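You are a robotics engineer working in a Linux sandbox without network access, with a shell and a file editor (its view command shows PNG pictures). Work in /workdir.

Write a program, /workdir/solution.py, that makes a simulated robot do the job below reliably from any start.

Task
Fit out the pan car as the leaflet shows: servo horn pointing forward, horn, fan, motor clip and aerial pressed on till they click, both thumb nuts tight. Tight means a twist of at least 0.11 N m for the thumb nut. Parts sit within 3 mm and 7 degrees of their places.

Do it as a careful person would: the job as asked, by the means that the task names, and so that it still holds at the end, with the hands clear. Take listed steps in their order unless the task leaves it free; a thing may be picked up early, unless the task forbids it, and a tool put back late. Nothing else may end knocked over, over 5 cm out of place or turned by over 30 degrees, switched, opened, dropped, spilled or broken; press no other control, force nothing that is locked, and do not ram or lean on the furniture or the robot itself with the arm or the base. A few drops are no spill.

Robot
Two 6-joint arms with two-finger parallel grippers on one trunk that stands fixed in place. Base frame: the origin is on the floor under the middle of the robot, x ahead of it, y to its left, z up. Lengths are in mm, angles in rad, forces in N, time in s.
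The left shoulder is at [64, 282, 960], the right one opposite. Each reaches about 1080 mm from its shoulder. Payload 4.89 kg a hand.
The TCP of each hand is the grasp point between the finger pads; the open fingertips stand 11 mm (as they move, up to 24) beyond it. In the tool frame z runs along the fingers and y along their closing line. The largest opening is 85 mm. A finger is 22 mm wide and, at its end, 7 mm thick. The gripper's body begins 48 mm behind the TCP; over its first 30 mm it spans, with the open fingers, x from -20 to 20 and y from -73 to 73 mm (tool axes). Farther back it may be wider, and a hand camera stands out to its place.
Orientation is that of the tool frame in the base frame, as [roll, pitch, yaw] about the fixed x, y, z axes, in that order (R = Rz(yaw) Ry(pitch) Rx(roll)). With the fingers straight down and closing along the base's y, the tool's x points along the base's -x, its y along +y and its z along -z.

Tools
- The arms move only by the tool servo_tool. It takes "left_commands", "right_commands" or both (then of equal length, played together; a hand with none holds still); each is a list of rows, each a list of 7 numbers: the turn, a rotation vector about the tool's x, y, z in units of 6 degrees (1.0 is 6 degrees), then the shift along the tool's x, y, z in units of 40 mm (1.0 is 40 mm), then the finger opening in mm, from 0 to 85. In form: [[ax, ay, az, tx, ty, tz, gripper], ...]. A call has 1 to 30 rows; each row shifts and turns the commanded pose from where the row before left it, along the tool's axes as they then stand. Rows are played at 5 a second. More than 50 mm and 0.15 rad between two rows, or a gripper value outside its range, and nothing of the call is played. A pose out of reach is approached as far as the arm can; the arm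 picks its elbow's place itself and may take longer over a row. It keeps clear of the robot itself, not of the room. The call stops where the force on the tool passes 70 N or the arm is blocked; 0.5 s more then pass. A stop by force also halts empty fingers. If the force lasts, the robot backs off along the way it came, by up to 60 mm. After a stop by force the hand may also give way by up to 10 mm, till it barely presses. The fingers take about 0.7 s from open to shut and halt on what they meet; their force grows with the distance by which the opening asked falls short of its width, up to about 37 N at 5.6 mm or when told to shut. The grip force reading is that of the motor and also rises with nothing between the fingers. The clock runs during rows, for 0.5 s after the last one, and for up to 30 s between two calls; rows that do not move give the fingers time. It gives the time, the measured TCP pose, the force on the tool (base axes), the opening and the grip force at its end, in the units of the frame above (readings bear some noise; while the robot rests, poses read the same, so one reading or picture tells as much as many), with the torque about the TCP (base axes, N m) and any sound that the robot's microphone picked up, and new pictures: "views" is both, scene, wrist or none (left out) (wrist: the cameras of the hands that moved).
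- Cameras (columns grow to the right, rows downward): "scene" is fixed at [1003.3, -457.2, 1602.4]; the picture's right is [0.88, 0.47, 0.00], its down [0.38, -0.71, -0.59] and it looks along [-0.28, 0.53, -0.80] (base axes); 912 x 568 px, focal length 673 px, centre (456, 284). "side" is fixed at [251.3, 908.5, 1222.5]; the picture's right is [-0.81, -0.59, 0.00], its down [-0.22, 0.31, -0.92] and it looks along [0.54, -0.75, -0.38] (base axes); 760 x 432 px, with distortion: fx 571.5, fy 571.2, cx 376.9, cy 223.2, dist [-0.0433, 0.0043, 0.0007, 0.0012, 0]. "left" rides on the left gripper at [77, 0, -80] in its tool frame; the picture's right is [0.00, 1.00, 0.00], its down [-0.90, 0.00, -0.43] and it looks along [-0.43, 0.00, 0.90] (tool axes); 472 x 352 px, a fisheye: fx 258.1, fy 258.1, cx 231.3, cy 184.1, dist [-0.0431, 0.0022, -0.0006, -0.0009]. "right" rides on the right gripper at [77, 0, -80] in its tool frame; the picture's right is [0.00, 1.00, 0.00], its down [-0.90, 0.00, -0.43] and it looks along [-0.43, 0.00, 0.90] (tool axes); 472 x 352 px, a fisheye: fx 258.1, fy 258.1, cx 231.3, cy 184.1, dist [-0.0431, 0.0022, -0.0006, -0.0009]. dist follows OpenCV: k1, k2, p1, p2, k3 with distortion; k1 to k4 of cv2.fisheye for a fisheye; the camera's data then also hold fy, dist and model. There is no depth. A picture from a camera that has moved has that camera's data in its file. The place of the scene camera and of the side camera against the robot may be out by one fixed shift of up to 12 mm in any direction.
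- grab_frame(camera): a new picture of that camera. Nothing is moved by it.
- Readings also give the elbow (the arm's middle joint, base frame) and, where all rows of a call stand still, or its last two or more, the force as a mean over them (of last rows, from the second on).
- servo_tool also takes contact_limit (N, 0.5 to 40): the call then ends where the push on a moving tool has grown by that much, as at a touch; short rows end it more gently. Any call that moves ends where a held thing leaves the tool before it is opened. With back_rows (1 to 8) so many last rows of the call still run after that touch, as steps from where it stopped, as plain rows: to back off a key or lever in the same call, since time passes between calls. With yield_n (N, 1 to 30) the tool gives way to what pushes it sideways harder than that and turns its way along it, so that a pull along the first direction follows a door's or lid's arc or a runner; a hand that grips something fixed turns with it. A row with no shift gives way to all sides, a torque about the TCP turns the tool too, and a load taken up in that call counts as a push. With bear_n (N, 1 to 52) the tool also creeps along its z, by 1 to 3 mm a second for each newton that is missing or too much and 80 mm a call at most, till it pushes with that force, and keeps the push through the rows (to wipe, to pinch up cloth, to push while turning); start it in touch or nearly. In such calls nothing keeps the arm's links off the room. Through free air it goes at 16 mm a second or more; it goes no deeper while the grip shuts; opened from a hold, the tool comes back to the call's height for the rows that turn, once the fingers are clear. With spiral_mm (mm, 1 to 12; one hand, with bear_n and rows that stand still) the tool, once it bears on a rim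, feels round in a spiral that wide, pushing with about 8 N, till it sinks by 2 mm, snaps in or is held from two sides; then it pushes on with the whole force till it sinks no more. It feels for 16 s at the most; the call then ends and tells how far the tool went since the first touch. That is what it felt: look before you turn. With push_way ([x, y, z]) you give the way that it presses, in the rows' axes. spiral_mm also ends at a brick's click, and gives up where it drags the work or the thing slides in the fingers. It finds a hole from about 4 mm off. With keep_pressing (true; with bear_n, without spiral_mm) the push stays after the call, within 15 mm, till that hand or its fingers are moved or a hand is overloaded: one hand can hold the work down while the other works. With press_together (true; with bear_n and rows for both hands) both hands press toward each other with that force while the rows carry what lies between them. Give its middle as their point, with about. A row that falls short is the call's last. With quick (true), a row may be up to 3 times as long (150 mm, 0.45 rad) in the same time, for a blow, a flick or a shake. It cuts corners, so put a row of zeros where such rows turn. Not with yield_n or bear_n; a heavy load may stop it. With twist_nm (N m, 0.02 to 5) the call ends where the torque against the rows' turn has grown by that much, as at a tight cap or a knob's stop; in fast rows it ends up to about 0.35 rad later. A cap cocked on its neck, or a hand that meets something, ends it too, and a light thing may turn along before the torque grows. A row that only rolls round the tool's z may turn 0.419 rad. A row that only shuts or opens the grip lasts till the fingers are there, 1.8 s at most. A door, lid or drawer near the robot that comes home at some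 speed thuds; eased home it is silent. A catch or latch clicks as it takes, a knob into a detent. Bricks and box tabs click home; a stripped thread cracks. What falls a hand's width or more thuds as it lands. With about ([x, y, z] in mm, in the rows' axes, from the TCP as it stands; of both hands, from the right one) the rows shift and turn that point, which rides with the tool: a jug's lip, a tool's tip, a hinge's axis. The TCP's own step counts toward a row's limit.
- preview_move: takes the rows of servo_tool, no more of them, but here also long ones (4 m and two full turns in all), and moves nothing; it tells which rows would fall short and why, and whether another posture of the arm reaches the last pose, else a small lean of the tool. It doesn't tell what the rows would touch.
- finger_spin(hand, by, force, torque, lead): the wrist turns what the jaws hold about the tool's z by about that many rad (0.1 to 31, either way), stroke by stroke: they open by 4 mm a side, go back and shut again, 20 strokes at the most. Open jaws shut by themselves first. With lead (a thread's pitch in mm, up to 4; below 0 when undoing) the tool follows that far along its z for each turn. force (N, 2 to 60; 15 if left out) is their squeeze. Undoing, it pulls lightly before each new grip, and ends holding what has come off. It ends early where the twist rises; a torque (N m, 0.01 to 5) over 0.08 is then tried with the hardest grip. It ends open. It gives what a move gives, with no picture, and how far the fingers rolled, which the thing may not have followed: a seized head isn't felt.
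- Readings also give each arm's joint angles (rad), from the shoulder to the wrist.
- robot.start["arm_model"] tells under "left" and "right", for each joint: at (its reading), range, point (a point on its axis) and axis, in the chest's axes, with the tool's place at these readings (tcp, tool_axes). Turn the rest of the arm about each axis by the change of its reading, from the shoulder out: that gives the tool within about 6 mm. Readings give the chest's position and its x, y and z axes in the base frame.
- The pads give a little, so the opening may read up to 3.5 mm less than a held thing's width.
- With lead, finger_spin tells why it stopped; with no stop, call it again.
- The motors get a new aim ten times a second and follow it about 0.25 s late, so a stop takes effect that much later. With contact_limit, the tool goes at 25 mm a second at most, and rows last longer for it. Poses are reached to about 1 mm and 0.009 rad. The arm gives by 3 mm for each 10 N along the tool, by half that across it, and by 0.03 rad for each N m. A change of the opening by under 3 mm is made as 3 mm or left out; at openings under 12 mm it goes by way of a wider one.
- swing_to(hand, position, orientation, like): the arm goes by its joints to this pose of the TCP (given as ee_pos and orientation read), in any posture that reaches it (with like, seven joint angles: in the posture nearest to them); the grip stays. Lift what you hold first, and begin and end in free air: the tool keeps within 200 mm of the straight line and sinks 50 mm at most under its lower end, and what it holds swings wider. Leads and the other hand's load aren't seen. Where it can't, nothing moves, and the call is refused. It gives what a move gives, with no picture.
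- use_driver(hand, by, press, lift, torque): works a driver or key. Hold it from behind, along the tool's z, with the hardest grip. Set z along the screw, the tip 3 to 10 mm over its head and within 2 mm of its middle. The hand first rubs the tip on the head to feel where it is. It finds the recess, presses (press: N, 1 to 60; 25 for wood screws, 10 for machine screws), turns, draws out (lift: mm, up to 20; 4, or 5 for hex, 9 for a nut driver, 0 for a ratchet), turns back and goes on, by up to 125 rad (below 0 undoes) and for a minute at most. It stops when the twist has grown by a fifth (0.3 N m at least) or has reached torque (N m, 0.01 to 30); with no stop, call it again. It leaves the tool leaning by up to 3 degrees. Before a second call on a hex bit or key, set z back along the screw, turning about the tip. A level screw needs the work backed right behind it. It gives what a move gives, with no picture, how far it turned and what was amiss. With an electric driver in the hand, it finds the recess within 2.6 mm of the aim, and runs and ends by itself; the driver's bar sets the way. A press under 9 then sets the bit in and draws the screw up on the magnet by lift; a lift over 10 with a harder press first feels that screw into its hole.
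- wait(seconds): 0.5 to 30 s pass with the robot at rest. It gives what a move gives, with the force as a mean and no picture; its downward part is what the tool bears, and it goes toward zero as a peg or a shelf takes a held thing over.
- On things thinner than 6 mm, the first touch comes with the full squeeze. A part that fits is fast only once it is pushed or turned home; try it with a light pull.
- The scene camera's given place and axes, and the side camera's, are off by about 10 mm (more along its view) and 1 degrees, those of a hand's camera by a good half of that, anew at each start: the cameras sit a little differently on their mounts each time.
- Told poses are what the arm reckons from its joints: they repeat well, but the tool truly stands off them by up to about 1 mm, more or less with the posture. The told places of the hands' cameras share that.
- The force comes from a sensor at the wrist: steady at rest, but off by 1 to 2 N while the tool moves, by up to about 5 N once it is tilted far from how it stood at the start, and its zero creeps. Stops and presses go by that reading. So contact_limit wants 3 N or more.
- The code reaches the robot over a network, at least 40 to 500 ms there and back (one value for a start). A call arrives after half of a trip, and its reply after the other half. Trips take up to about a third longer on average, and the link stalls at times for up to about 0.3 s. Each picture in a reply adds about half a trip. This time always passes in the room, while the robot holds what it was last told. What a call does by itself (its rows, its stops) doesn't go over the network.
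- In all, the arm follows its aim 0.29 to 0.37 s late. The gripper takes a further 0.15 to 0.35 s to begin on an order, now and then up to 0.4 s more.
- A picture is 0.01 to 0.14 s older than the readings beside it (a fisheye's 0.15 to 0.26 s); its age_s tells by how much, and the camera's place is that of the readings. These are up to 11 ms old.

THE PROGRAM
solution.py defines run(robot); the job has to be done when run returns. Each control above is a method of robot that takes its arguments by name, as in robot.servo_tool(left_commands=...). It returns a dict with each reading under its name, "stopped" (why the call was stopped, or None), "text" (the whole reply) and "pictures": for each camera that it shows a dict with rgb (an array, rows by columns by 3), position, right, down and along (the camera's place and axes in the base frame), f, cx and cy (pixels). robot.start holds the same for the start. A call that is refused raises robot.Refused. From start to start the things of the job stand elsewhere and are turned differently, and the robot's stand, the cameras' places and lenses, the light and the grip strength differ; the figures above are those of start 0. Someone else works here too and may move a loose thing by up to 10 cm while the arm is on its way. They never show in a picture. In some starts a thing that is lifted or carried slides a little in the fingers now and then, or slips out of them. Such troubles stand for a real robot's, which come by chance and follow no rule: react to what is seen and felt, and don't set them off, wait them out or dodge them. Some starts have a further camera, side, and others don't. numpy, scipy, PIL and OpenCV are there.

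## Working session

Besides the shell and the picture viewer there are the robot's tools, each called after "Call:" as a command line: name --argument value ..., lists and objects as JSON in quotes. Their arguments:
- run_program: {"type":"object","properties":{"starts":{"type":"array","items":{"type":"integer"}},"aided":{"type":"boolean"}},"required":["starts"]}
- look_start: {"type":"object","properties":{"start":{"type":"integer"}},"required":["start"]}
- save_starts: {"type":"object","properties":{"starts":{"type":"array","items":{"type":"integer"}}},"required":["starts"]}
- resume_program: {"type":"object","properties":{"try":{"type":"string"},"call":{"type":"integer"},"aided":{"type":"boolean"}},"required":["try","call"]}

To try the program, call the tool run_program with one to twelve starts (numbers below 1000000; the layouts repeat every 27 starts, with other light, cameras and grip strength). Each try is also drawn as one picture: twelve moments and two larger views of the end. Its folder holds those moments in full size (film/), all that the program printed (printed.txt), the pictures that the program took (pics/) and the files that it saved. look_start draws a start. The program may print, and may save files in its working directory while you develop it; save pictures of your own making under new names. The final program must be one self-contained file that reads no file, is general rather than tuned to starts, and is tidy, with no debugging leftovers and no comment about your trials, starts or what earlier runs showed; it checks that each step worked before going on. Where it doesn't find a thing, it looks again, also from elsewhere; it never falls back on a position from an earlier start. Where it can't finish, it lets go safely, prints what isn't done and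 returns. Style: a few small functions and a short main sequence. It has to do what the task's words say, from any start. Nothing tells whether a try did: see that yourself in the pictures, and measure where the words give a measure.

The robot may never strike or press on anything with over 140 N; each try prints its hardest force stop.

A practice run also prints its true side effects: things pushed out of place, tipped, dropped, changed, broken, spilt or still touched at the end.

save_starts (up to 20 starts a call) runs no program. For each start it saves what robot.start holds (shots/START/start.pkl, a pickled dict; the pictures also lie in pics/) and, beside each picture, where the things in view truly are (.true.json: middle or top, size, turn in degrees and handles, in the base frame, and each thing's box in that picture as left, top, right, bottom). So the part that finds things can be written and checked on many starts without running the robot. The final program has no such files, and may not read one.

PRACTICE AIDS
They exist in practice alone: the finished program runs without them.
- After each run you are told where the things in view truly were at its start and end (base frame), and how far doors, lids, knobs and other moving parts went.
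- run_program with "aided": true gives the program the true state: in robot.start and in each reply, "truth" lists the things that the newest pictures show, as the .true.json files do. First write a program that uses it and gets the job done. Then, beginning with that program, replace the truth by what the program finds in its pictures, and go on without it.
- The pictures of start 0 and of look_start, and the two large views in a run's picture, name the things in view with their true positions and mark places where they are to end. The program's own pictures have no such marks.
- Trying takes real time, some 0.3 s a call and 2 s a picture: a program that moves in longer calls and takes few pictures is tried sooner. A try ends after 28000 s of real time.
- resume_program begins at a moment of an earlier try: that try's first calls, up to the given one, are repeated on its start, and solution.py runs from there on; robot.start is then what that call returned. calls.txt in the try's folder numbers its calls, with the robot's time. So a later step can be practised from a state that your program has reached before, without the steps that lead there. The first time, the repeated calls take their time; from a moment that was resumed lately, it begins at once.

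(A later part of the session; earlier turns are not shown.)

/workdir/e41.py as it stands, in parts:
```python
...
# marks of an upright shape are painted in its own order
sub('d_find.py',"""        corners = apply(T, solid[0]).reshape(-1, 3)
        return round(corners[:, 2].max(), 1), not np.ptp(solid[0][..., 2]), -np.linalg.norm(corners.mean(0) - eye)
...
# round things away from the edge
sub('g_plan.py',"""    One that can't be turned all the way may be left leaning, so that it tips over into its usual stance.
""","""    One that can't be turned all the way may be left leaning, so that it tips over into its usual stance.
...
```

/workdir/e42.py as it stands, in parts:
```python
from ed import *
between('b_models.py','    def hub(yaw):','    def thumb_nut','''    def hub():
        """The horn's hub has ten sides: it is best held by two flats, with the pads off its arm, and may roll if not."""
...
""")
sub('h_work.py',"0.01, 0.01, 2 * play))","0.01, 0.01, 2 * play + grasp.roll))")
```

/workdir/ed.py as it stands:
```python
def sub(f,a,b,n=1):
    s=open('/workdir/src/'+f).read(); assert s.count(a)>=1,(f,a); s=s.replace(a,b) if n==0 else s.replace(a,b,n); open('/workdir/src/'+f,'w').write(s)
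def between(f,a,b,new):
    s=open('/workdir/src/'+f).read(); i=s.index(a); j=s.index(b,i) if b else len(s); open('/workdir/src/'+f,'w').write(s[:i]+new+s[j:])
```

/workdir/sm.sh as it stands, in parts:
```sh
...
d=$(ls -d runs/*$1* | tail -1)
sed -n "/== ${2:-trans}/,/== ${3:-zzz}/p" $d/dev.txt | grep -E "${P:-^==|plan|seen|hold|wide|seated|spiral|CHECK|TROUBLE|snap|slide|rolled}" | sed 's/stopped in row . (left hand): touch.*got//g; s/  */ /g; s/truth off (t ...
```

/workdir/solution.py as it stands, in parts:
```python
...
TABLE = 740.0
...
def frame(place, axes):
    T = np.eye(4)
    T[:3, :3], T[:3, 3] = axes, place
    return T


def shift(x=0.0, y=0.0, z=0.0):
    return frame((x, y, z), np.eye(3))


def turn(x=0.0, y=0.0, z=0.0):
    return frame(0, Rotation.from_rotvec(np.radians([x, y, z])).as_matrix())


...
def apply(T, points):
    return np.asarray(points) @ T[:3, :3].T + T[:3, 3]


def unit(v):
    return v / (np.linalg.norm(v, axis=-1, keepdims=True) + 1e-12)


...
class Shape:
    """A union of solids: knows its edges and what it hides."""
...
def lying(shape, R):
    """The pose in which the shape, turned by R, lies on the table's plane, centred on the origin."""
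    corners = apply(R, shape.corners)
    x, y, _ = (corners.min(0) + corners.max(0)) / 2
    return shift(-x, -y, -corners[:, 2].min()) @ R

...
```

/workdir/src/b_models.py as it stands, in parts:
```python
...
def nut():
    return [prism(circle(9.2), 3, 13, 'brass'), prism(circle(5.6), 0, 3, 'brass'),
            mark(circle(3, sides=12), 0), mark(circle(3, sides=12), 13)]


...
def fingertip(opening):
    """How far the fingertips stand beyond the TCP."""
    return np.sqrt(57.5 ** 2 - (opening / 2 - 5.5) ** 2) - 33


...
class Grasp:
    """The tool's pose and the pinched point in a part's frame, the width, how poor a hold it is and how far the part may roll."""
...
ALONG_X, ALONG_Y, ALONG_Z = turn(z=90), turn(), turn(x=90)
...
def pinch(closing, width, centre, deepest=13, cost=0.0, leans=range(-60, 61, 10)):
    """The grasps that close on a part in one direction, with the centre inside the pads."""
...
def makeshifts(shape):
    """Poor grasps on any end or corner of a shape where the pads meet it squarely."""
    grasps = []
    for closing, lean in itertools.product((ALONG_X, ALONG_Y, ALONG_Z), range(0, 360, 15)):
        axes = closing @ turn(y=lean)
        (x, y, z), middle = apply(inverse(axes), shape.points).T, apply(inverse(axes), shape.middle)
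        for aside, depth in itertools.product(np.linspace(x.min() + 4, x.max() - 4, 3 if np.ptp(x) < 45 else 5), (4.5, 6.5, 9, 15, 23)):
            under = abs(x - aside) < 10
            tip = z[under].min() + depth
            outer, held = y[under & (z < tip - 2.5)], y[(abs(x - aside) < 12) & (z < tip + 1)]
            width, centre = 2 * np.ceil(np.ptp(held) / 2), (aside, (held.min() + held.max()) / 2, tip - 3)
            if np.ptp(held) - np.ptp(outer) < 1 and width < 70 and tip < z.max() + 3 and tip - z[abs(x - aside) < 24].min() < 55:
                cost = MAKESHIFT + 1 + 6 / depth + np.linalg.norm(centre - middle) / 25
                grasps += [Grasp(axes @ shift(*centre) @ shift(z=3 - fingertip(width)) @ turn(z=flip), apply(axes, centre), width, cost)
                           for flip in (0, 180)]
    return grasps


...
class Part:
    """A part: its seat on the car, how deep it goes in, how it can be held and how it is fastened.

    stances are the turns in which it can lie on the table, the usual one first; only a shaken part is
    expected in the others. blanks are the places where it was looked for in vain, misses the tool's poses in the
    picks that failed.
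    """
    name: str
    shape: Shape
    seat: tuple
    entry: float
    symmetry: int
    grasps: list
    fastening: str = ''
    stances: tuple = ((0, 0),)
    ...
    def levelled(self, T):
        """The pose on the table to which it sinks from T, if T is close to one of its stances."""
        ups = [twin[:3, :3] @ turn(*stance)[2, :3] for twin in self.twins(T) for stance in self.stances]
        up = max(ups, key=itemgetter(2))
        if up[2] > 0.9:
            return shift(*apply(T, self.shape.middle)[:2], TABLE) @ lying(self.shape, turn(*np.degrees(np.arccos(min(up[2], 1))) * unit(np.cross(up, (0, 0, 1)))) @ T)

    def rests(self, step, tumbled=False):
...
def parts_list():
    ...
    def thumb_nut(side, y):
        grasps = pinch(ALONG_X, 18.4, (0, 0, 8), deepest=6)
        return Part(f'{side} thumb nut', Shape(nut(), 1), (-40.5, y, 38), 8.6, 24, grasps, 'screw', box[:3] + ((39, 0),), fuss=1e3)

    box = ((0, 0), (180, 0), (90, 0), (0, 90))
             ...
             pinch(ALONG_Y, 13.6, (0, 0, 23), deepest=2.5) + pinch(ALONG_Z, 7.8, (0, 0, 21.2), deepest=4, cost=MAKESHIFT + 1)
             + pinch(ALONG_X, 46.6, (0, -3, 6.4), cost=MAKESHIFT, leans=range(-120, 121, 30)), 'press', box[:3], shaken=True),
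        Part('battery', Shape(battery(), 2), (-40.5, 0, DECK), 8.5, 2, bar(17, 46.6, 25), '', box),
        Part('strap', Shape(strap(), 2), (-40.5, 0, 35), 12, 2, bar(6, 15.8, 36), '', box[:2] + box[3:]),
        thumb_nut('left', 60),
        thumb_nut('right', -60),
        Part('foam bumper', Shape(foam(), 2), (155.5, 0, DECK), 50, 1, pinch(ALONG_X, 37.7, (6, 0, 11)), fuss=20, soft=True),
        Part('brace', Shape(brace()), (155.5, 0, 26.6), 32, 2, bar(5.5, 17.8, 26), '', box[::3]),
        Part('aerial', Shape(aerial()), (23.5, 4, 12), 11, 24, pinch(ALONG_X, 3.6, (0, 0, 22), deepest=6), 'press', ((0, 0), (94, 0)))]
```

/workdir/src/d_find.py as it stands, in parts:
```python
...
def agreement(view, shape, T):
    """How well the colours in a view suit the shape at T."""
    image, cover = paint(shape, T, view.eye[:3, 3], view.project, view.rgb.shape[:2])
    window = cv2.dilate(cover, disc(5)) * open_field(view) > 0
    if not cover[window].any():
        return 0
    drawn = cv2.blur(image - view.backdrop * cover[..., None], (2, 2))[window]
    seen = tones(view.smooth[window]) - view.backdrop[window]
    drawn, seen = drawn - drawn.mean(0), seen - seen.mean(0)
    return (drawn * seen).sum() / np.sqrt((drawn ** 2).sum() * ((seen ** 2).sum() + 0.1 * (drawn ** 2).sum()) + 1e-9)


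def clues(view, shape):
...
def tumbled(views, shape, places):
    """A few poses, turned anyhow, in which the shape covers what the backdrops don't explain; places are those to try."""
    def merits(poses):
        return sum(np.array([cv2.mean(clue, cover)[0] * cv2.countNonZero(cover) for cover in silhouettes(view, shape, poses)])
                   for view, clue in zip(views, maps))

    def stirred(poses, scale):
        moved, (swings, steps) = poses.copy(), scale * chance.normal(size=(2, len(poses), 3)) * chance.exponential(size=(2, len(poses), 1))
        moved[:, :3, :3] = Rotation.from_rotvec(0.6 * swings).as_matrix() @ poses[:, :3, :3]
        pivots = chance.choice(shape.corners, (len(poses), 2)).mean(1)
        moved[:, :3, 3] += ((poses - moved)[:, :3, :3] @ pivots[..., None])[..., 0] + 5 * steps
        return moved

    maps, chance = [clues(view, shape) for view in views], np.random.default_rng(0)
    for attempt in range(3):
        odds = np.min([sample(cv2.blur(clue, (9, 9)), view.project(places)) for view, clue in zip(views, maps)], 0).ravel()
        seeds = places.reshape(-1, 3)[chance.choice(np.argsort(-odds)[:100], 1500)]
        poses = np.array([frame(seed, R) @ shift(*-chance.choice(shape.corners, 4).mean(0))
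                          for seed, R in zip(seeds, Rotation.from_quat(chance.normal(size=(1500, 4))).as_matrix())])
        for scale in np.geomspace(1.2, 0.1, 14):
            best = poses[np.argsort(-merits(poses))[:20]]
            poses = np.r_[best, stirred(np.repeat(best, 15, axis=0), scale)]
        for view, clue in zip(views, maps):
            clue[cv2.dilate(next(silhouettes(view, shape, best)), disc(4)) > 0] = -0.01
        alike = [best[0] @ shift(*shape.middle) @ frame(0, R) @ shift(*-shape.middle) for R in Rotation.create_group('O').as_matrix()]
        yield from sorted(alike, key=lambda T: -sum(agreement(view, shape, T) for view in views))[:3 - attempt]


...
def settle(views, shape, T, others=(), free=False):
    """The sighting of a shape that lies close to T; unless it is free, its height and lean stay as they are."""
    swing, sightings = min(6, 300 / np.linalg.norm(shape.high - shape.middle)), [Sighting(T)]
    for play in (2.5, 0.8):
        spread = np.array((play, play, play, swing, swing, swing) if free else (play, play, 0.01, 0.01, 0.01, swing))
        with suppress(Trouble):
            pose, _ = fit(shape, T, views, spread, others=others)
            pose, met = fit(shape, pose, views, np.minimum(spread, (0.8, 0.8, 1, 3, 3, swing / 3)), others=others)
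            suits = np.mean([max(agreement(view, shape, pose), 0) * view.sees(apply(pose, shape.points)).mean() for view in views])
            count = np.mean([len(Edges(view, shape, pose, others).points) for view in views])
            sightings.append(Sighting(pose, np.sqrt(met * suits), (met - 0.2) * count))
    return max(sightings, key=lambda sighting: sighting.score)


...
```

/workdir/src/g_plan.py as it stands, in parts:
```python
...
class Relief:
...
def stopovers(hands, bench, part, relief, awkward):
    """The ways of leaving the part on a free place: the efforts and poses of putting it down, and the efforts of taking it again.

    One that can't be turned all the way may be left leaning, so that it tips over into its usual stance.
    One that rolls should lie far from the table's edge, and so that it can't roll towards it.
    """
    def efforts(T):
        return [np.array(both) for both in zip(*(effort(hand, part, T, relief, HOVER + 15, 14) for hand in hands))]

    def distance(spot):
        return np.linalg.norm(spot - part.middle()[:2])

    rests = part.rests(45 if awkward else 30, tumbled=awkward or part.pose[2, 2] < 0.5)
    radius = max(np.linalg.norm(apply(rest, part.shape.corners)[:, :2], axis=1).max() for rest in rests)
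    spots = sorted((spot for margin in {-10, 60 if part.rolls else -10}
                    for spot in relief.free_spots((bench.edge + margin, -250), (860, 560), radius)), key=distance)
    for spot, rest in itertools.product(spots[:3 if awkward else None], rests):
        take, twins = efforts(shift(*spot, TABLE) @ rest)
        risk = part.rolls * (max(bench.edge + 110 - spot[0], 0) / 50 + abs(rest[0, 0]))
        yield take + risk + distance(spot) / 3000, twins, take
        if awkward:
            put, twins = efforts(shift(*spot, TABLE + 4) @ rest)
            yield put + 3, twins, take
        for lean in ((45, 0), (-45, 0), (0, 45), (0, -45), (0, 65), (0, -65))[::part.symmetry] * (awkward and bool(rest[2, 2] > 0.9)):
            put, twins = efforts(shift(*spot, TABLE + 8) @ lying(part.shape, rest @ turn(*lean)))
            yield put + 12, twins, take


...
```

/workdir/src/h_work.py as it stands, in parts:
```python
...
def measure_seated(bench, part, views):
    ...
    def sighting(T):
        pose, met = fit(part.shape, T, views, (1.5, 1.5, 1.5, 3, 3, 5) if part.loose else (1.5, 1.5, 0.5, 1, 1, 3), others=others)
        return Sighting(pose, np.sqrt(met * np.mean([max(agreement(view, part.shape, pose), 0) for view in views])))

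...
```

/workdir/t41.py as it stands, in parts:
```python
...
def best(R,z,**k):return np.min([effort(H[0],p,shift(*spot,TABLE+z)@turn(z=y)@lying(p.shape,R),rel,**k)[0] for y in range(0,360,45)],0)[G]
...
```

```bash
cd /workdir && cat > e43.py <<'E'
from ed import *
sub('b_models.py',"""        for aside, depth in itertools.product(np.linspace(x.min() + 4, x.max() - 4, 3 if np.ptp(x) < 45 else 5), (4.5, 6.5, 9, 15, 23)):
""","""        asides = np.linspace(x.min() + 4, x.max() - 4, 3 if np.ptp(x) < 45 else 5)
        for aside, depth in itertools.product(asides, (4.5, 6.5, 9, 15, 23)):
""")
sub('b_models.py',"""                grasps += [Grasp(axes @ shift(*centre) @ shift(z=3 - fingertip(width)) @ turn(z=flip), apply(axes, centre), width, cost)
                           for flip in (0, 180)]
""","""                pose = axes @ shift(*centre) @ shift(z=3 - fingertip(width))
                grasps += [Grasp(pose @ turn(z=flip), apply(axes, centre), width, cost) for flip in (0, 180)]
""")
sub('b_models.py',"""            return shift(*apply(T, self.shape.middle)[:2], TABLE) @ lying(self.shape, turn(*np.degrees(np.arccos(min(up[2], 1))) * unit(np.cross(up, (0, 0, 1)))) @ T)
""","""            righting = turn(*np.degrees(np.arccos(min(up[2], 1))) * unit(np.cross(up, (0, 0, 1))))
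            return shift(*apply(T, self.shape.middle)[:2], TABLE) @ lying(self.shape, righting @ T)
""")
sub('b_models.py',"""        grasps = pinch(ALONG_X, 18.4, (0, 0, 8), deepest=6)
        return Part(f'{side} thumb nut', Shape(nut(), 1), (-40.5, y, 38), 8.6, 24, grasps, 'screw', box[:3] + ((39, 0),), fuss=1e3)
""","""        grasps, stances = pinch(ALONG_X, 18.4, (0, 0, 8), deepest=6), box[:3] + ((39, 0),)
        return Part(f'{side} thumb nut', Shape(nut(), 1), (-40.5, y, 38), 8.6, 24, grasps, 'screw', stances, fuss=1e3)
""")
sub('b_models.py',"""11, 24, pinch(ALONG_X, 3.6, (0, 0, 22), deepest=6), 'press', ((0, 0), (94, 0)))]""","""11, 24,
             pinch(ALONG_X, 3.6, (0, 0, 22), deepest=6), 'press', ((0, 0), (94, 0)))]""")
sub('b_models.py','''    stances are the turns in which it can lie on the table, the usual one first; only a shaken part is
    expected in the others. blanks are the places where it was looked for in vain, misses the tool's poses in the
    picks that failed.
''','''    stances are the turns in which it can lie on the table, the usual one first; only a shaken part is
    expected in the others. fuss is how much it minds being seated with leaning fingers. blanks are the places
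    where it was looked for in vain, misses the tool's poses in the picks that failed.
''')
sub('d_find.py',"""        moved, (swings, steps) = poses.copy(), scale * chance.normal(size=(2, len(poses), 3)) * chance.exponential(size=(2, len(poses), 1))
""","""        swings, steps = scale * chance.normal(size=(2, len(poses), 3)) * chance.exponential(size=(2, len(poses), 1))
        moved = poses.copy()
""")
sub('d_find.py',"""        alike = [best[0] @ shift(*shape.middle) @ frame(0, R) @ shift(*-shape.middle) for R in Rotation.create_group('O').as_matrix()]
""","""        quarter_turns = Rotation.create_group('O').as_matrix()
        alike = [best[0] @ shift(*shape.middle) @ frame(0, R) @ shift(*-shape.middle) for R in quarter_turns]
""")
sub('d_find.py',"""    drawn, seen = drawn - drawn.mean(0), seen - seen.mean(0)
    return (drawn * seen).sum() / np.sqrt((drawn ** 2).sum() * ((seen ** 2).sum() + 0.1 * (drawn ** 2).sum()) + 1e-9)
""","""    drawn, seen = drawn - drawn.mean(0), seen - seen.mean(0)
    energy = (drawn ** 2).sum()
    return max((drawn * seen).sum() / np.sqrt(energy * ((seen ** 2).sum() + 0.1 * energy) + 1e-9), 0)
""")
sub('d_find.py',"max(agreement(view, shape, pose), 0) *","agreement(view, shape, pose) *")
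sub('h_work.py',"[max(agreement(view, part.shape, pose), 0) for view in views]","[agreement(view, part.shape, pose) for view in views]")
sub('g_plan.py',"""        for lean in ((45, 0), (-45, 0), (0, 45), (0, -45), (0, 65), (0, -65))[::part.symmetry] * (awkward and bool(rest[2, 2] > 0.9)):
            put, twins = efforts(shift(*spot, TABLE + 8) @ lying(part.shape, rest @ turn(*lean)))
            yield put + 12, twins, take
""","""        if awkward and rest[2, 2] > 0.9:
            for lean in ((45, 0), (-45, 0), (0, 45), (0, -45), (0, 65), (0, -65))[::part.symmetry]:
                put, twins = efforts(shift(*spot, TABLE + 8) @ lying(part.shape, rest @ turn(*lean)))
                yield put + 12, twins, take
""")
E
python3 e43.py && ./build.sh m1.py && python3 -c "import ast;ast.parse(open('/workdir/solution.py').read())" && cp -r src bak/src_043
```

```text
(no output)
```

Call:
run_program --starts '[1014,999,1001,1002,1003,1004,1005]' --aided true

```text
start 1014: the program ran to its end; ended at 1242 s after 366 calls; force stops 0; side effects: none; picture: runs/038_start1014/film.png
truly, at the start (base frame, mm): pan car chassis middle [895.0, 225.0, 769.0], turned -95.0 degrees; steering servo middle [688.0, 560.0, 761.0], turned 95.0 degrees; radio receiver middle [709.0, 139.0, 748.0], turned 23.0 degrees; speed controller middle [687.0, 397.0, 752.0], turned -174.0 degrees; lap transponder middle [726.0, 211.0, 747.0], turned -6.0 degrees; short race battery middle [717.0, -93.0, 752.0], turned 7.0 degrees; battery strap middle [1030.0, -136.0, 745.0], turned 106.0 degrees; foam bumper middle [910.0, 446.0, 749.0], turned -94.0 degrees; bumper brace middle [896.0, 557.0, 744.0], turned 10.0 degrees; brushless motor middle [781.0, -250.0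, 758.0], turned -45.0 degrees; servo horn middle [1045.0, 397.0, 745.0], turned 16.0 degrees; cooling fan middle [676.0, 284.0, 745.0], turned -23.0 degrees; motor clip middle [683.0, 51.0, 747.0], turned 12.0 degrees; aerial mast middle [810.0, 483.0, 782.0], turned -57.0 degrees; thumb nut middle [849.0, -119.0, 746.0], turned 95.0 degrees; thumb nut middle [796.0, -104.0, 746.0], turned 31.0 degrees
truly, at the end (base frame, mm): pan car chassis middle [880.0, 228.0, 769.0], turned -95.0 degrees; steering servo middle [876.0, 299.0, 770.0], turned -95.0 degrees; radio receiver middle [845.0, 255.0, 757.0], turned 85.0 degrees; speed controller middle [917.0, 249.0, 761.0], turned 85.0 degrees; lap transponder middle [890.0, 341.0, 767.0], turned 85.0 degrees; short race battery middle [876.0, 187.0, 762.0], turned 85.0 degrees; battery strap middle [877.0, 188.0, 779.0], turned 85.0 degrees; foam bumper middle [894.0, 389.0, 758.0], turned -95.0 degrees; bumper brace middle [893.0, 383.0, 771.0], turned -94.0 degrees; brushless motor middle [878.0, 119.0, 769.0], turned -95.0 degrees; servo horn middle [887.0, 307.0, 792.0], turned -97.0 degrees; cooling fan middle [917.0, 249.0, 774.0], turned -4.0 degrees; motor clip middle [853.0, 121.0, 780.0], turned -95.0 degrees; aerial mast middle [878.0, 252.0, 794.0], turned -79.0 degrees; thumb nut middle [817.0, 193.0, 784.0], turned 112.0 degrees; thumb nut middle [937.0, 182.0, 784.0], turned 49.0 degrees
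The car is fitted out.

start 999: the program ran to its end; ended at 1224 s after 389 calls; force stops 0; side effects: none; picture: runs/038_start999/film.png
truly, at the start (base frame, mm): pan car chassis middle [845.0, 216.0, 769.0], turned -90.0 degrees; steering servo middle [689.0, 465.0, 761.0], turned 0.0 degrees; radio receiver middle [666.0, 105.0, 748.0], turned 16.0 degrees; speed controller middle [670.0, 22.0, 752.0], turned 169.0 degrees; lap transponder middle [977.0, 362.0, 747.0], turned -42.0 degrees; short race battery middle [892.0, -10.0, 752.0], turned -89.0 degrees; battery strap middle [865.0, -122.0, 745.0], turned 172.0 degrees; foam bumper middle [950.0, 497.0, 749.0], turned -77.0 degrees; bumper brace middle [824.0, 545.0, 744.0], turned 153.0 degrees; brushless motor middle [742.0, -211.0, 758.0], turned -38.0 degrees; servo horn middle [986.0, 206.0, 745.0], turned -107.0 degrees; cooling fan middle [805.0, -136.0, 745.0], turned -153.0 degrees; motor clip middle [631.0, 219.0, 747.0], turned 76.0 degrees; aerial mast middle [704.0, 525.0, 782.0], turned -120.0 degrees; thumb nut middle [933.0, -103.0, 746.0], turned -33.0 degrees; thumb nut middle [912.0, -200.0, 746.0], turned -70.0 degrees
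truly, at the end (base frame, mm): pan car chassis middle [845.0, 215.0, 769.0], turned -90.0 degrees; steering servo middle [836.0, 287.0, 770.0], turned -90.0 degrees; radio receiver middle [807.0, 239.0, 757.0], turned 90.0 degrees; speed controller middle [880.0, 238.0, 761.0], turned -90.0 degrees; lap transponder middle [846.0, 329.0, 767.0], turned -90.0 degrees; short race battery middle [845.0, 174.0, 762.0], turned -90.0 degrees; battery strap middle [845.0, 174.0, 779.0], turned 90.0 degrees; foam bumper middle [845.0, 377.0, 758.0], turned -90.0 degrees; bumper brace middle [845.0, 370.0, 771.0], turned 90.0 degrees; brushless motor middle [851.0, 107.0, 769.0], turned -90.0 degrees; servo horn middle [846.0, 295.0, 792.0], turned -92.0 degrees; cooling fan middle [880.0, 238.0, 774.0], turned -90.0 degrees; motor clip middle [827.0, 106.0, 780.0], turned 89.0 degrees; aerial mast middle [841.0, 239.0, 794.0], turned -137.0 degrees; thumb nut middle [905.0, 175.0, 784.0], turned -6.0 degrees; thumb nut middle [785.0, 174.0, 784.0], turned -58.0 degrees
The car is fitted out.

start 1001: the program ran to its end; ended at 1415 s after 423 calls; force stops 0; side effects: none; picture: runs/038_start1001/film.png
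truly, at the start (base frame, mm): pan car chassis middle [845.0, 266.0, 769.0], turned -90.0 degrees; steering servo middle [685.0, 489.0, 761.0], turned 28.0 degrees; radio receiver middle [706.0, 375.0, 748.0], turned 81.0 degrees; speed controller middle [688.0, 555.0, 752.0], turned -19.0 degrees; lap transponder middle [648.0, 345.0, 747.0], turned -52.0 degrees; short race battery middle [927.0, 15.0, 752.0], turned -15.0 degrees; battery strap middle [635.0, 87.0, 745.0], turned 176.0 degrees; foam bumper middle [970.0, 518.0, 749.0], turned 82.0 degrees; bumper brace middle [855.0, 591.0, 744.0], turned -95.0 degrees; brushless motor middle [687.0, 67.0, 758.0], turned -175.0 degrees; servo horn middle [772.0, 520.0, 745.0], turned 149.0 degrees; cooling fan middle [689.0, 294.0, 745.0], turned -62.0 degrees; motor clip middle [782.0, -122.0, 747.0], turned 150.0 degrees; aerial mast middle [762.0, 568.0, 782.0], turned -56.0 degrees; thumb nut middle [994.0, -52.0, 746.0], turned -67.0 degrees; thumb nut middle [858.0, -118.0, 746.0], turned -106.0 degrees
truly, at the end (base frame, mm): pan car chassis middle [844.0, 266.0, 769.0], turned -90.0 degrees; steering servo middle [834.0, 337.0, 770.0], turned -90.0 degrees; radio receiver middle [807.0, 289.0, 757.0], turned 90.0 degrees; speed controller middle [879.0, 290.0, 761.0], turned 90.0 degrees; lap transponder middle [844.0, 380.0, 767.0], turned -90.0 degrees; short race battery middle [844.0, 225.0, 762.0], turned -90.0 degrees; battery strap middle [844.0, 226.0, 779.0], turned -89.0 degrees; foam bumper middle [844.0, 428.0, 758.0], turned -90.0 degrees; bumper brace middle [843.0, 422.0, 771.0], turned -90.0 degrees; brushless motor middle [850.0, 158.0, 769.0], turned -90.0 degrees; servo horn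 middle [844.0, 346.0, 792.0], turned -88.0 degrees; cooling fan middle [879.0, 290.0, 774.0], turned -91.0 degrees; motor clip middle [826.0, 158.0, 780.0], turned -90.0 degrees; aerial mast middle [840.0, 290.0, 794.0], turned -83.0 degrees; thumb nut middle [784.0, 225.0, 784.0], turned -38.0 degrees; thumb nut middle [904.0, 226.0, 784.0], turned -87.0 degrees
horn: it does not show in its seat
horn: it does not show in its seat
speed controller: it slipped from the fingers
The car is fitted out.

start 1002: the program ran to its end; ended at 1206 s after 368 calls; force stops 0; side effects: none; picture: runs/038_start1002/film.png
truly, at the start (base frame, mm): pan car chassis middle [858.0, 155.0, 769.0], turned -93.0 degrees; steering servo middle [697.0, 10.0, 761.0], turned 65.0 degrees; radio receiver middle [671.0, 365.0, 748.0], turned 179.0 degrees; speed controller middle [702.0, 294.0, 752.0], turned 74.0 degrees; lap transponder middle [829.0, 485.0, 747.0], turned -123.0 degrees; short race battery middle [829.0, -226.0, 752.0], turned 134.0 degrees; battery strap middle [927.0, -164.0, 745.0], turned 8.0 degrees; foam bumper middle [862.0, 399.0, 749.0], turned -91.0 degrees; bumper brace middle [792.0, 557.0, 744.0], turned 82.0 degrees; brushless motor middle [697.0, -192.0, 758.0], turned 18.0 degrees; servo horn middle [736.0, 515.0, 745.0], turned 0.0 degrees; cooling fan middle [681.0, -115.0, 745.0], turned -163.0 degrees; motor clip middle [867.0, -64.0, 747.0], turned 27.0 degrees; aerial mast middle [701.0, 417.0, 782.0], turned -61.0 degrees; thumb nut middle [708.0, -40.0, 746.0], turned -1.0 degrees; thumb nut middle [993.0, -22.0, 746.0], turned 41.0 degrees
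truly, at the end (base frame, mm): pan car chassis middle [858.0, 153.0, 769.0], turned -93.0 degrees; steering servo middle [851.0, 225.0, 770.0], turned -93.0 degrees; radio receiver middle [821.0, 178.0, 757.0], turned 87.0 degrees; speed controller middle [894.0, 174.0, 761.0], turned 87.0 degrees; lap transponder middle [864.0, 267.0, 767.0], turned -93.0 degrees; short race battery middle [856.0, 112.0, 762.0], turned 87.0 degrees; battery strap middle [856.0, 112.0, 779.0], turned -93.0 degrees; foam bumper middle [866.0, 314.0, 758.0], turned -93.0 degrees; bumper brace middle [866.0, 308.0, 771.0], turned 87.0 degrees; brushless motor middle [858.0, 44.0, 769.0], turned -93.0 degrees; servo horn middle [862.0, 233.0, 792.0], turned -94.0 degrees; cooling fan middle [894.0, 174.0, 774.0], turned -93.0 degrees; motor clip middle [834.0, 45.0, 780.0], turned 87.0 degrees; aerial mast middle [855.0, 176.0, 794.0], turned -79.0 degrees; thumb nut middle [796.0, 115.0, 784.0], turned 24.0 degrees; thumb nut middle [916.0, 109.0, 784.0], turned 82.0 degrees
The car is fitted out.

start 1003: the program ran to its end; ended at 1421 s after 431 calls; force stops 0; side effects: none; picture: runs/038_start1003/film.png
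truly, at the start (base frame, mm): pan car chassis middle [844.0, 173.0, 769.0], turned -90.0 degrees; steering servo middle [737.0, 396.0, 761.0], turned -20.0 degrees; radio receiver middle [661.0, 328.0, 748.0], turned -72.0 degrees; speed controller middle [666.0, 191.0, 752.0], turned -89.0 degrees; lap transponder middle [765.0, -143.0, 747.0], turned -59.0 degrees; short race battery middle [891.0, -75.0, 752.0], turned 77.0 degrees; battery strap middle [984.0, -188.0, 745.0], turned 6.0 degrees; foam bumper middle [821.0, 592.0, 749.0], turned -93.0 degrees; bumper brace middle [926.0, 421.0, 744.0], turned 161.0 degrees; brushless motor middle [731.0, -254.0, 758.0], turned 20.0 degrees; servo horn middle [662.0, 251.0, 745.0], turned -27.0 degrees; cooling fan middle [714.0, -32.0, 745.0], turned 88.0 degrees; motor clip middle [643.0, -102.0, 747.0], turned -105.0 degrees; aerial mast middle [836.0, 484.0, 782.0], turned -62.0 degrees; thumb nut middle [708.0, -133.0, 746.0], turned -5.0 degrees; thumb nut middle [807.0, -179.0, 746.0], turned -36.0 degrees
truly, at the end (base frame, mm): pan car chassis middle [844.0, 174.0, 769.0], turned -90.0 degrees; steering servo middle [835.0, 245.0, 770.0], turned -90.0 degrees; radio receiver middle [807.0, 197.0, 757.0], turned -90.0 degrees; speed controller middle [878.0, 197.0, 761.0], turned -90.0 degrees; lap transponder middle [844.0, 288.0, 767.0], turned -90.0 degrees; short race battery middle [844.0, 133.0, 762.0], turned 90.0 degrees; battery strap middle [844.0, 134.0, 779.0], turned 90.0 degrees; foam bumper middle [845.0, 335.0, 758.0], turned -90.0 degrees; bumper brace middle [845.0, 329.0, 771.0], turned 90.0 degrees; brushless motor middle [850.0, 65.0, 769.0], turned -90.0 degrees; servo horn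 middle [845.0, 253.0, 792.0], turned -92.0 degrees; cooling fan middle [878.0, 197.0, 774.0], turned 90.0 degrees; motor clip middle [825.0, 65.0, 780.0], turned 90.0 degrees; aerial mast middle [840.0, 197.0, 794.0], turned -76.0 degrees; thumb nut middle [904.0, 133.0, 784.0], turned 106.0 degrees; thumb nut middle [784.0, 133.0, 784.0], turned -10.0 degrees
motor clip: it slipped from the fingers
right thumb nut: it slipped from the fingers
The car is fitted out.

start 1004: the program ran to its end; ended at 1333 s after 381 calls; force stops 0; side effects: none; picture: runs/038_start1004/film.png
truly, at the start (base frame, mm): pan car chassis middle [855.0, 200.0, 769.0], turned -89.0 degrees; steering servo middle [1031.0, 517.0, 761.0], turned 69.0 degrees; radio receiver middle [804.0, 455.0, 748.0], turned -59.0 degrees; speed controller middle [669.0, 1.0, 752.0], turned -91.0 degrees; lap transponder middle [674.0, 98.0, 747.0], turned 47.0 degrees; short race battery middle [724.0, -235.0, 752.0], turned 65.0 degrees; battery strap middle [854.0, -124.0, 745.0], turned -15.0 degrees; foam bumper middle [723.0, 569.0, 749.0], turned -2.0 degrees; bumper brace middle [911.0, 496.0, 744.0], turned -26.0 degrees; brushless motor middle [949.0, -196.0, 758.0], turned 160.0 degrees; servo horn middle [738.0, 416.0, 745.0], turned -100.0 degrees; cooling fan middle [783.0, -144.0, 745.0], turned 7.0 degrees; motor clip middle [718.0, 88.0, 747.0], turned 91.0 degrees; aerial mast middle [675.0, 432.0, 782.0], turned -111.0 degrees; thumb nut middle [958.0, -71.0, 746.0], turned -106.0 degrees; thumb nut middle [686.0, -127.0, 746.0], turned 105.0 degrees
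truly, at the end (base frame, mm): pan car chassis middle [855.0, 200.0, 769.0], turned -89.0 degrees; steering servo middle [844.0, 271.0, 770.0], turned -89.0 degrees; radio receiver middle [817.0, 223.0, 757.0], turned -89.0 degrees; speed controller middle [890.0, 224.0, 761.0], turned -89.0 degrees; lap transponder middle [854.0, 314.0, 767.0], turned 91.0 degrees; short race battery middle [856.0, 159.0, 762.0], turned 91.0 degrees; battery strap middle [857.0, 159.0, 779.0], turned -89.0 degrees; foam bumper middle [853.0, 361.0, 758.0], turned -89.0 degrees; bumper brace middle [853.0, 355.0, 771.0], turned -89.0 degrees; brushless motor middle [863.0, 91.0, 769.0], turned -89.0 degrees; servo horn middle [854.0, 279.0, 792.0], turned -88.0 degrees; cooling fan middle [890.0, 224.0, 774.0], turned 0.0 degrees; motor clip middle [839.0, 91.0, 780.0], turned 91.0 degrees; aerial mast middle [851.0, 223.0, 794.0], turned -128.0 degrees; thumb nut middle [796.0, 159.0, 784.0], turned -91.0 degrees; thumb nut middle [916.0, 160.0, 784.0], turned 121.0 degrees
motor clip: it is not where it was
The car is fitted out.

start 1005: the program ran to its end; ended at 1512 s after 448 calls; force stops 0; side effects: pc rest was pushed out of place; picture: runs/038_start1005/film.png
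truly, at the start (base frame, mm): pan car chassis middle [822.0, 182.0, 769.0], turned -89.0 degrees; steering servo middle [881.0, 566.0, 761.0], turned -82.0 degrees; radio receiver middle [966.0, 203.0, 748.0], turned 171.0 degrees; speed controller middle [674.0, -41.0, 752.0], turned -165.0 degrees; lap transponder middle [682.0, 326.0, 747.0], turned 81.0 degrees; short race battery middle [877.0, -143.0, 752.0], turned 7.0 degrees; battery strap middle [707.0, -250.0, 745.0], turned 76.0 degrees; foam bumper middle [678.0, 519.0, 749.0], turned 172.0 degrees; bumper brace middle [852.0, 415.0, 744.0], turned 68.0 degrees; brushless motor middle [766.0, -121.0, 758.0], turned -66.0 degrees; servo horn middle [971.0, 347.0, 745.0], turned -85.0 degrees; cooling fan middle [650.0, 172.0, 745.0], turned 71.0 degrees; motor clip middle [680.0, -122.0, 747.0], turned 57.0 degrees; aerial mast middle [737.0, 486.0, 782.0], turned -124.0 degrees; thumb nut middle [942.0, -168.0, 746.0], turned 74.0 degrees; thumb nut middle [1048.0, -131.0, 746.0], turned 154.0 degrees
truly, at the end (base frame, mm): pan car chassis middle [861.0, 40.0, 769.0], turned -91.0 degrees; steering servo middle [851.0, 112.0, 770.0], turned -91.0 degrees; radio receiver middle [823.0, 65.0, 757.0], turned -91.0 degrees; speed controller middle [894.0, 63.0, 761.0], turned -91.0 degrees; lap transponder middle [862.0, 155.0, 767.0], turned 89.0 degrees; short race battery middle [860.0, -1.0, 762.0], turned -91.0 degrees; battery strap middle [860.0, -1.0, 779.0], turned 89.0 degrees; foam bumper middle [863.0, 201.0, 758.0], turned -91.0 degrees; bumper brace middle [863.0, 195.0, 771.0], turned 90.0 degrees; brushless motor middle [865.0, -69.0, 769.0], turned -91.0 degrees; servo horn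 middle [862.0, 120.0, 792.0], turned -94.0 degrees; cooling fan middle [894.0, 63.0, 774.0], turned 89.0 degrees; motor clip middle [840.0, -68.0, 780.0], turned -90.0 degrees; aerial mast middle [857.0, 63.0, 794.0], turned -163.0 degrees; thumb nut middle [800.0, 0.0, 784.0], turned 86.0 degrees; thumb nut middle [920.0, -2.0, 784.0], turned 176.0 degrees
servo: it slipped from the fingers
horn: it does not show in its seat
foam bumper: it slipped from the fingers
aerial: it sits askew in the fingers
aerial: the car is not where it was
The car is fitted out.
```

```bash
cd /workdir; sed -n '/== brace/,$p' runs/038_start1005/dev.txt | sed 's/  */ /g; s/stopped in row . (left hand): touch.*got//' | grep -v "find \(transp\|servo\)" | cut -c1-190 | head -90
```

```text
== brace
 plan brace 0.32 left tilts 0.0 0.24 w 17.8 c [0. 0. 6.] to [819. 339. 767.] 0
 #371 t1305.6 l 11 at [851.1 415.6 811.8] err [ 0.1 0.5 -0.6] F [-0.5 0.2 0.6] w 84.8 
 find brace [0.67 0.67] [1. 1.] [851.71 416.04 740. 0. 0. 71.08]
 seen 0.67 [ 1.18 -0.38 -0. 0. 0. 0.1 ] truth off (tool) [0. 1. 0.3] tilt 0/0
 #372 t1308.8 l 3 at [851.1 415.6 811.9] err [ 0.1 0.3 -0.3] F [-0.4 0.2 0.5] w 28.5 
 #373 t1310.5 l 3 at [851.3 416.2 786.9] err [-0.4 0.2 -0.5] F [-0.7 0.6 0.3] w 28.5 
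 #374 t1312.3 l 2 {'contact_limit': 8} at [852.1 416.4 767.3] err [ 0.4 0.4 -0.1] F [0. 1.3 0.4] w 28.5 
 #375 t1314.5 l 3 at [852.1 416.4 767.6] err [0.4 0.4 0.2] F [-0.2 1.4 0.7] w 17.9 
 #376 t1315.9 l 2 at [852.1 416.4 767.6] err [0.4 0.4 0.2] F [0.1 1.5 0.5] w 17.9 
 hold 0.48 [0.25 0.01 0. ] [-0. -0. -0.09] truth off (tool) [-0.2 1. -0.7] tilt 0/0
 #377 t1317.8 l 3 at [852.1 416.2 812.2] err [ 0.2 0. -0.3] F [-1.1 1.1 -0.2] w 17.9 
 #378 t1320.6 l 9 at [819.2 338.5 843.9] err [ 0. -0.3 -0.3] F [-0.3 1.4 0.1] w 17.9 
 wide 0.5 [-0.2 0.03 0.35] [ 0.01 -0.23 -0.01]
 hold 0.5 [-0.01 -0. 0.12] [-0. -0.03 0.01] truth off (tool) [-0.2 0.4 -0.2] tilt 0/0
 car 0.39 [ 0.29 -0.63 -0.14 -0.03 0.04 0.01]
 #379 t1323.1 l 3 at [819.9 339.5 834. ] err [ 0.2 0.3 -0.1] F [-0.6 1.1 0.3] w 17.9 
 #380 t1326.0 l 3 {'contact_limit': 5} at [819.9 339.5 794.5] err [0.2 0.3 9.4] F [-1.1 0.9 2. ] w 17.9 STOP 
 seated [0. 0. 0.4]
 #381 t1327.8 l 3 at [819.9 339.5 794.5] err [0.2 0.3 0. ] F [-0.3 0.8 0.9] w 21.8 
 #382 t1329.3 l 2 at [819.8 339.4 806.3] err [ 0.1 0.2 -0.2] F [-0.4 1. -1. ] w 21.8 
 #383 t1330.7 l 2 at [820. 339.3 820.8] err [ 0.3 0.1 -0.7] F [-0.2 -0.2 0.4] w 21.8 
 #384 t1333.2 l 4 at [819.6 338.9 841. ] err [-0.1 -0.3 -0.5] F [-0.7 0.5 -0.2] w 85.1 
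 car 0.38 [ 0.16 0.24 0.03 0.07 -0.04 -0.07]
 CHECK brace 0.71 [-0.28 0.3 0.19 0.05 0.02 -0.07] 
== aerial
 plan aerial 0.15 left tilts 0.0 0.26 w 3.6 c [ 0 0 22] to [819. 207. 752.] 0
 #385 t1338.0 l 13 at [736.1 485.2 855.2] err [-0.2 -0.1 -0.2] F [-0.6 1. 0.5] w 85.1 
 find aerial [0.66 0.65] [1. 1.] [736.74 485.66 740. -0. -0. -2.03]
 seen 0.66 [ 0.45 0.34 0. -0. -0. -2.23] truth off (tool) [-0.3 0.3 0.5] tilt 0/0
 #386 t1341.1 l 3 at [736.2 485.2 855.3] err [-0. -0.1 -0. ] F [-0.5 1.1 0.5] w 14.1 
 #387 t1343.1 l 5 at [736.9 485.1 800.6] err [ 0.2 -0.6 0.2] F [-0.3 1.2 -0.1] w 14.1 
 #388 t1345.0 l 2 {'contact_limit': 8} at [736.8 485.1 780.5] err [ 0.1 -0.6 0.1] F [-0.6 0.5 1. ] w 14.1 
 #389 t1347.2 l 3 at [736.6 484.8 781.3] err [-0.1 -0.9 0.9] F [-0.9 0.6 3.1] w 3.2 
 #390 t1348.7 l 2 at [736.6 484.8 781.3] err [-0.1 -0.9 0.9] F [-0.8 0.8 3.3] w 3.2 
 hold 0.43 [ 0.3 -0.21 0. ] [0. 0. 0.02] truth off (tool) [-0.4 -0.5 0.5] tilt 0/0
 #391 t1350.5 l 3 at [736.6 485.6 825.9] err [-0.1 0.3 0.2] F [-0.7 0.9 0.1] w 3.2 
 #392 t1354.8 l 16 at [820.9 207.4 836. ] err [ 2. 0.5 14.7] F [-2.7 4.7 28.4] w 3.2 
 wide 0.23 [3.36 0.1 0.64] [ 0.01 -21.11 0. ]
 hold 0.08 [-0. -0.01 0.92] [-0. -0.04 -0. ] truth off (tool) [ 1.2 0.1 33.8] tilt 3/1
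 TROUBLE aerial it sits askew in the fingers
 #393 t1356.5 l 2 at [821. 207.3 837.9] err [ 0.1 -0.1 -12.1] F [0. 3.1 6.7] w 3.2 
 #394 t1360.4 l 14 at [736.9 486.2 814.5] err [-0. 0.6 2.8] F [-3.8 0. 16.5] w 3.2 
 #395 t1361.7 l 3 {'contact_limit': 4} at [737.6 486.2 814.5] err [ 0.7 0.6 42.8] F [-1. 1.2 3.6] w 3.2 STOP 
 #396 t1363.6 l 3 at [736.7 485.6 814. ] err [-0.2 -0. -0.5] F [-0.6 0.9 0.5] w 12.8 
 #397 t1365.2 l 3 at [736.8 486.6 859.1] err [-0.1 1. -0.4] F [-1.1 0.6 -0.8] w 12.8 
 #398 t1366.6 l 2 at [736.8 486.6 873.9] err [-0.1 1. -0.6] F [-0.7 1.1 0.3] w 12.8 
 #399 t1368.9 l 6 at [736.5 446. 900.1] err [-0.2 0.3 0.1] F [-0.2 1.1 0. ] w 85.1 
 #400 t1371.3 l 6 at [737.6 543.8 898.9] err [ 0.9 0.6 -1.1] F [-0.4 0.2 0.1] w 85.1 
 find aerial [0.62 0.62] [1. 1.] [730.6 483.78 740. 0. -0. 10.95]
 again 0.62 truth off (tool) [0.6 0.2 0.6] tilt 0/0 150
 plan aerial 0.16 left tilts 0.0 0.26 w 3.6 c [ 0 0 22] to [819. 207. 752.] 0
 #401 t1375.5 l 8 at [730.6 484.1 855.5] err [-0. 0.3 0.1] F [-0.5 0.6 0.2] w 85.1 
 find aerial [0.65 0.65] [1. 1.] [730.27 483.67 740. -0. 0. -0.41]
 seen 0.65 [-0.35 -0.04 0. -0. 0. 3.64] truth off (tool) [0.2 0.4 0.5] tilt 0/0
 #402 t1378.6 l 3 at [730.6 484.1 855.5] err [-0. 0.2 0.1] F [-0.8 0.5 0.2] w 13.1 
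 #403 t1380.6 l 5 at [729.6 483.9 799.9] err [-0.7 0.2 -0.5] F [-0.6 0.5 0.2] w 13.1 
 #404 t1382.5 l 2 {'contact_limit': 8} at [729.5 483.9 780.2] err [-0.8 0.2 -0.2] F [-1.5 0.7 0.5] w 13.1 
 #405 t1384.8 l 3 at [729.6 484. 781.2] err [-0.7 0.3 0.8] F [-1.5 0.8 3.1] w 3.2 
 #406 t1386.2 l 2 at [729.6 484. 781.2] err [-0.7 0.3 0.8] F [-1.4 0.9 3.1] w 3.2 
 hold 0.44 [-0.18 -0.01 -0. ] [-0. -0. -0.01] truth off (tool) [0.4 0.4 0.5] tilt 0/0
 #407 t1388.0 l 3 at [730.4 483.9 825. ] err [ 0.4 0.1 -0.7] F [-0.7 0.4 0.2] w 3.2 
 #408 t1392.4 l 16 at [817.9 206.9 821. ] err [-0.5 -0.3 -0.3] F [-0.6 1.3 0.5] w 3.2 
 wide 0.62 [0.06 0.01 0.59] [ 0.07 2.64 -0.01]
 hold 0.57 [ 0.04 -0. 0.17] [0. 0.1 0. ] truth off (tool) [-0.4 0.1 0.8] tilt 0/0
 car 0.07 [-2.5 0.1 0.66 -0.02 0.05 0.58]
 TROUBLE aerial the car is not where it was
 #409 t1394.6 l 2 at [818.1 206.8 849.6] err [-0.1 -0.3 -0.4] F [-0.6 0.6 0.4] w 3.2 
 #410 t1398.3 l 13 at [729.8 484.1 811.3] err [-0. 0.3 0.4] F [0. 1.1 0. ] w 3.2 
 #411 t1400.8 l 3 {'contact_limit': 4} at [729.6 483.9 781.2] err [-0.2 0.1 10.3] F [-0.8 0.4 2.2] w 3.2 STOP 
 #412 t1402.8 l 3 at [729.6 483.9 781.2] err [-0.2 0.1 0. ] F [-0.8 0.6 0.4] w 12.8 
 #413 t1404.4 l 3 at [730.4 484.1 826.3] err [0.6 0.3 0.1] F [-0.9 1.5 0.2] w 12.8 
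 #414 t1406.3 l 4 at [730.1 483.9 920.3] err [0.3 0.1 0.3] F [-0.8 0.8 0.3] w 12.8 
 #415 t1408.5 l 6 at [ 560.4 519.9 1000.2] err [ 0.4 -0.1 0.2] F [-1. 0.1 0.2] w 12.8 
 #416 t1412.0 r 12 at [ 759. -258.7 950.3] err [-1. 1.3 0.3] F [-0.8 -0.2 -0.3] w 85.1 
 #417 t1415.1 r 9 at [759.5 -59.3 950.9] err [-0.5 0.7 0.9] F [-0.6 -0.4 -0.3] w 85.1 
 #418 t1417.8 r 8 at [929.7 -59.7 930.4] err [-0.3 0.3 0.4] F [ 0.3 0. -0.8] w 85.1 
 #419 t1420.8 r 9 at [ 929.8 -259.7 930.9] err [-0.2 0.3 0.9] F [ 0.1 0.2 -0.7] w 85.1 
 #420 t1424.6 r 13 at [ 560.1 -519.7 1000.4] err [0.1 0.3 0.4] F [-0.2 -0.2 -0.7] w 85.1 
 #421 t1428.6 l 15 at [760. 119.2 949.8] err [ 0. -0.8 -0.2] F [-2.3 1.7 0.4] w 85.1 
 #422 t1431.6 l 9 at [759.8 319.5 950.1] err [-0.2 -0.5 0.1] F [-0.3 0.8 0.7] w 85.1 
 #423 t1434.6 l 9 at [760.5 520.1 949.7] err [ 0.5 0.1 -0.3] F [-0.7 0.4 0.4] w 85.1 
 #424 t1437.4 l 8 at [760.4 699.9 949.9] err [ 0.4 -0.1 -0.1] F [-0.8 0.6 0.8] w 85.1 
 #425 t1440.2 l 8 at [930. 699.4 929.4] err [ 0. -0.6 -0.6] F [-0.6 1.3 1.1] w 84.8 
 #426 t1443.0 l 8 at [930.4 520.5 930. ] err [0.4 0.5 0. ] F [-1.1 0.7 0.6] w 84.8 
 #427 t1446.0 l 9 at [929.7 320.2 928.6] err [-0.3 0.2 -1.4] F [-0.6 1. 0.5] w 85.1 
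 #428 t1449.0 l 9 at [929.6 119.3 930. ] err [-0.4 -0.7 0. ] F [-0.6 1.7 0. ] w 84.8 
 car 0.42 [860.49 39.8 740. -0.01 0.01 89.01]
 find aerial [0.49 0.5 ] [1. 1.] [729.44 484.09 740. -0. 0. 11.65]
 #429 t1466.2 l 13 at [729.6 444.1 900. ] err [0.2 0. 0. ] F [-1. 0.7 0.7] w 85.1 
```

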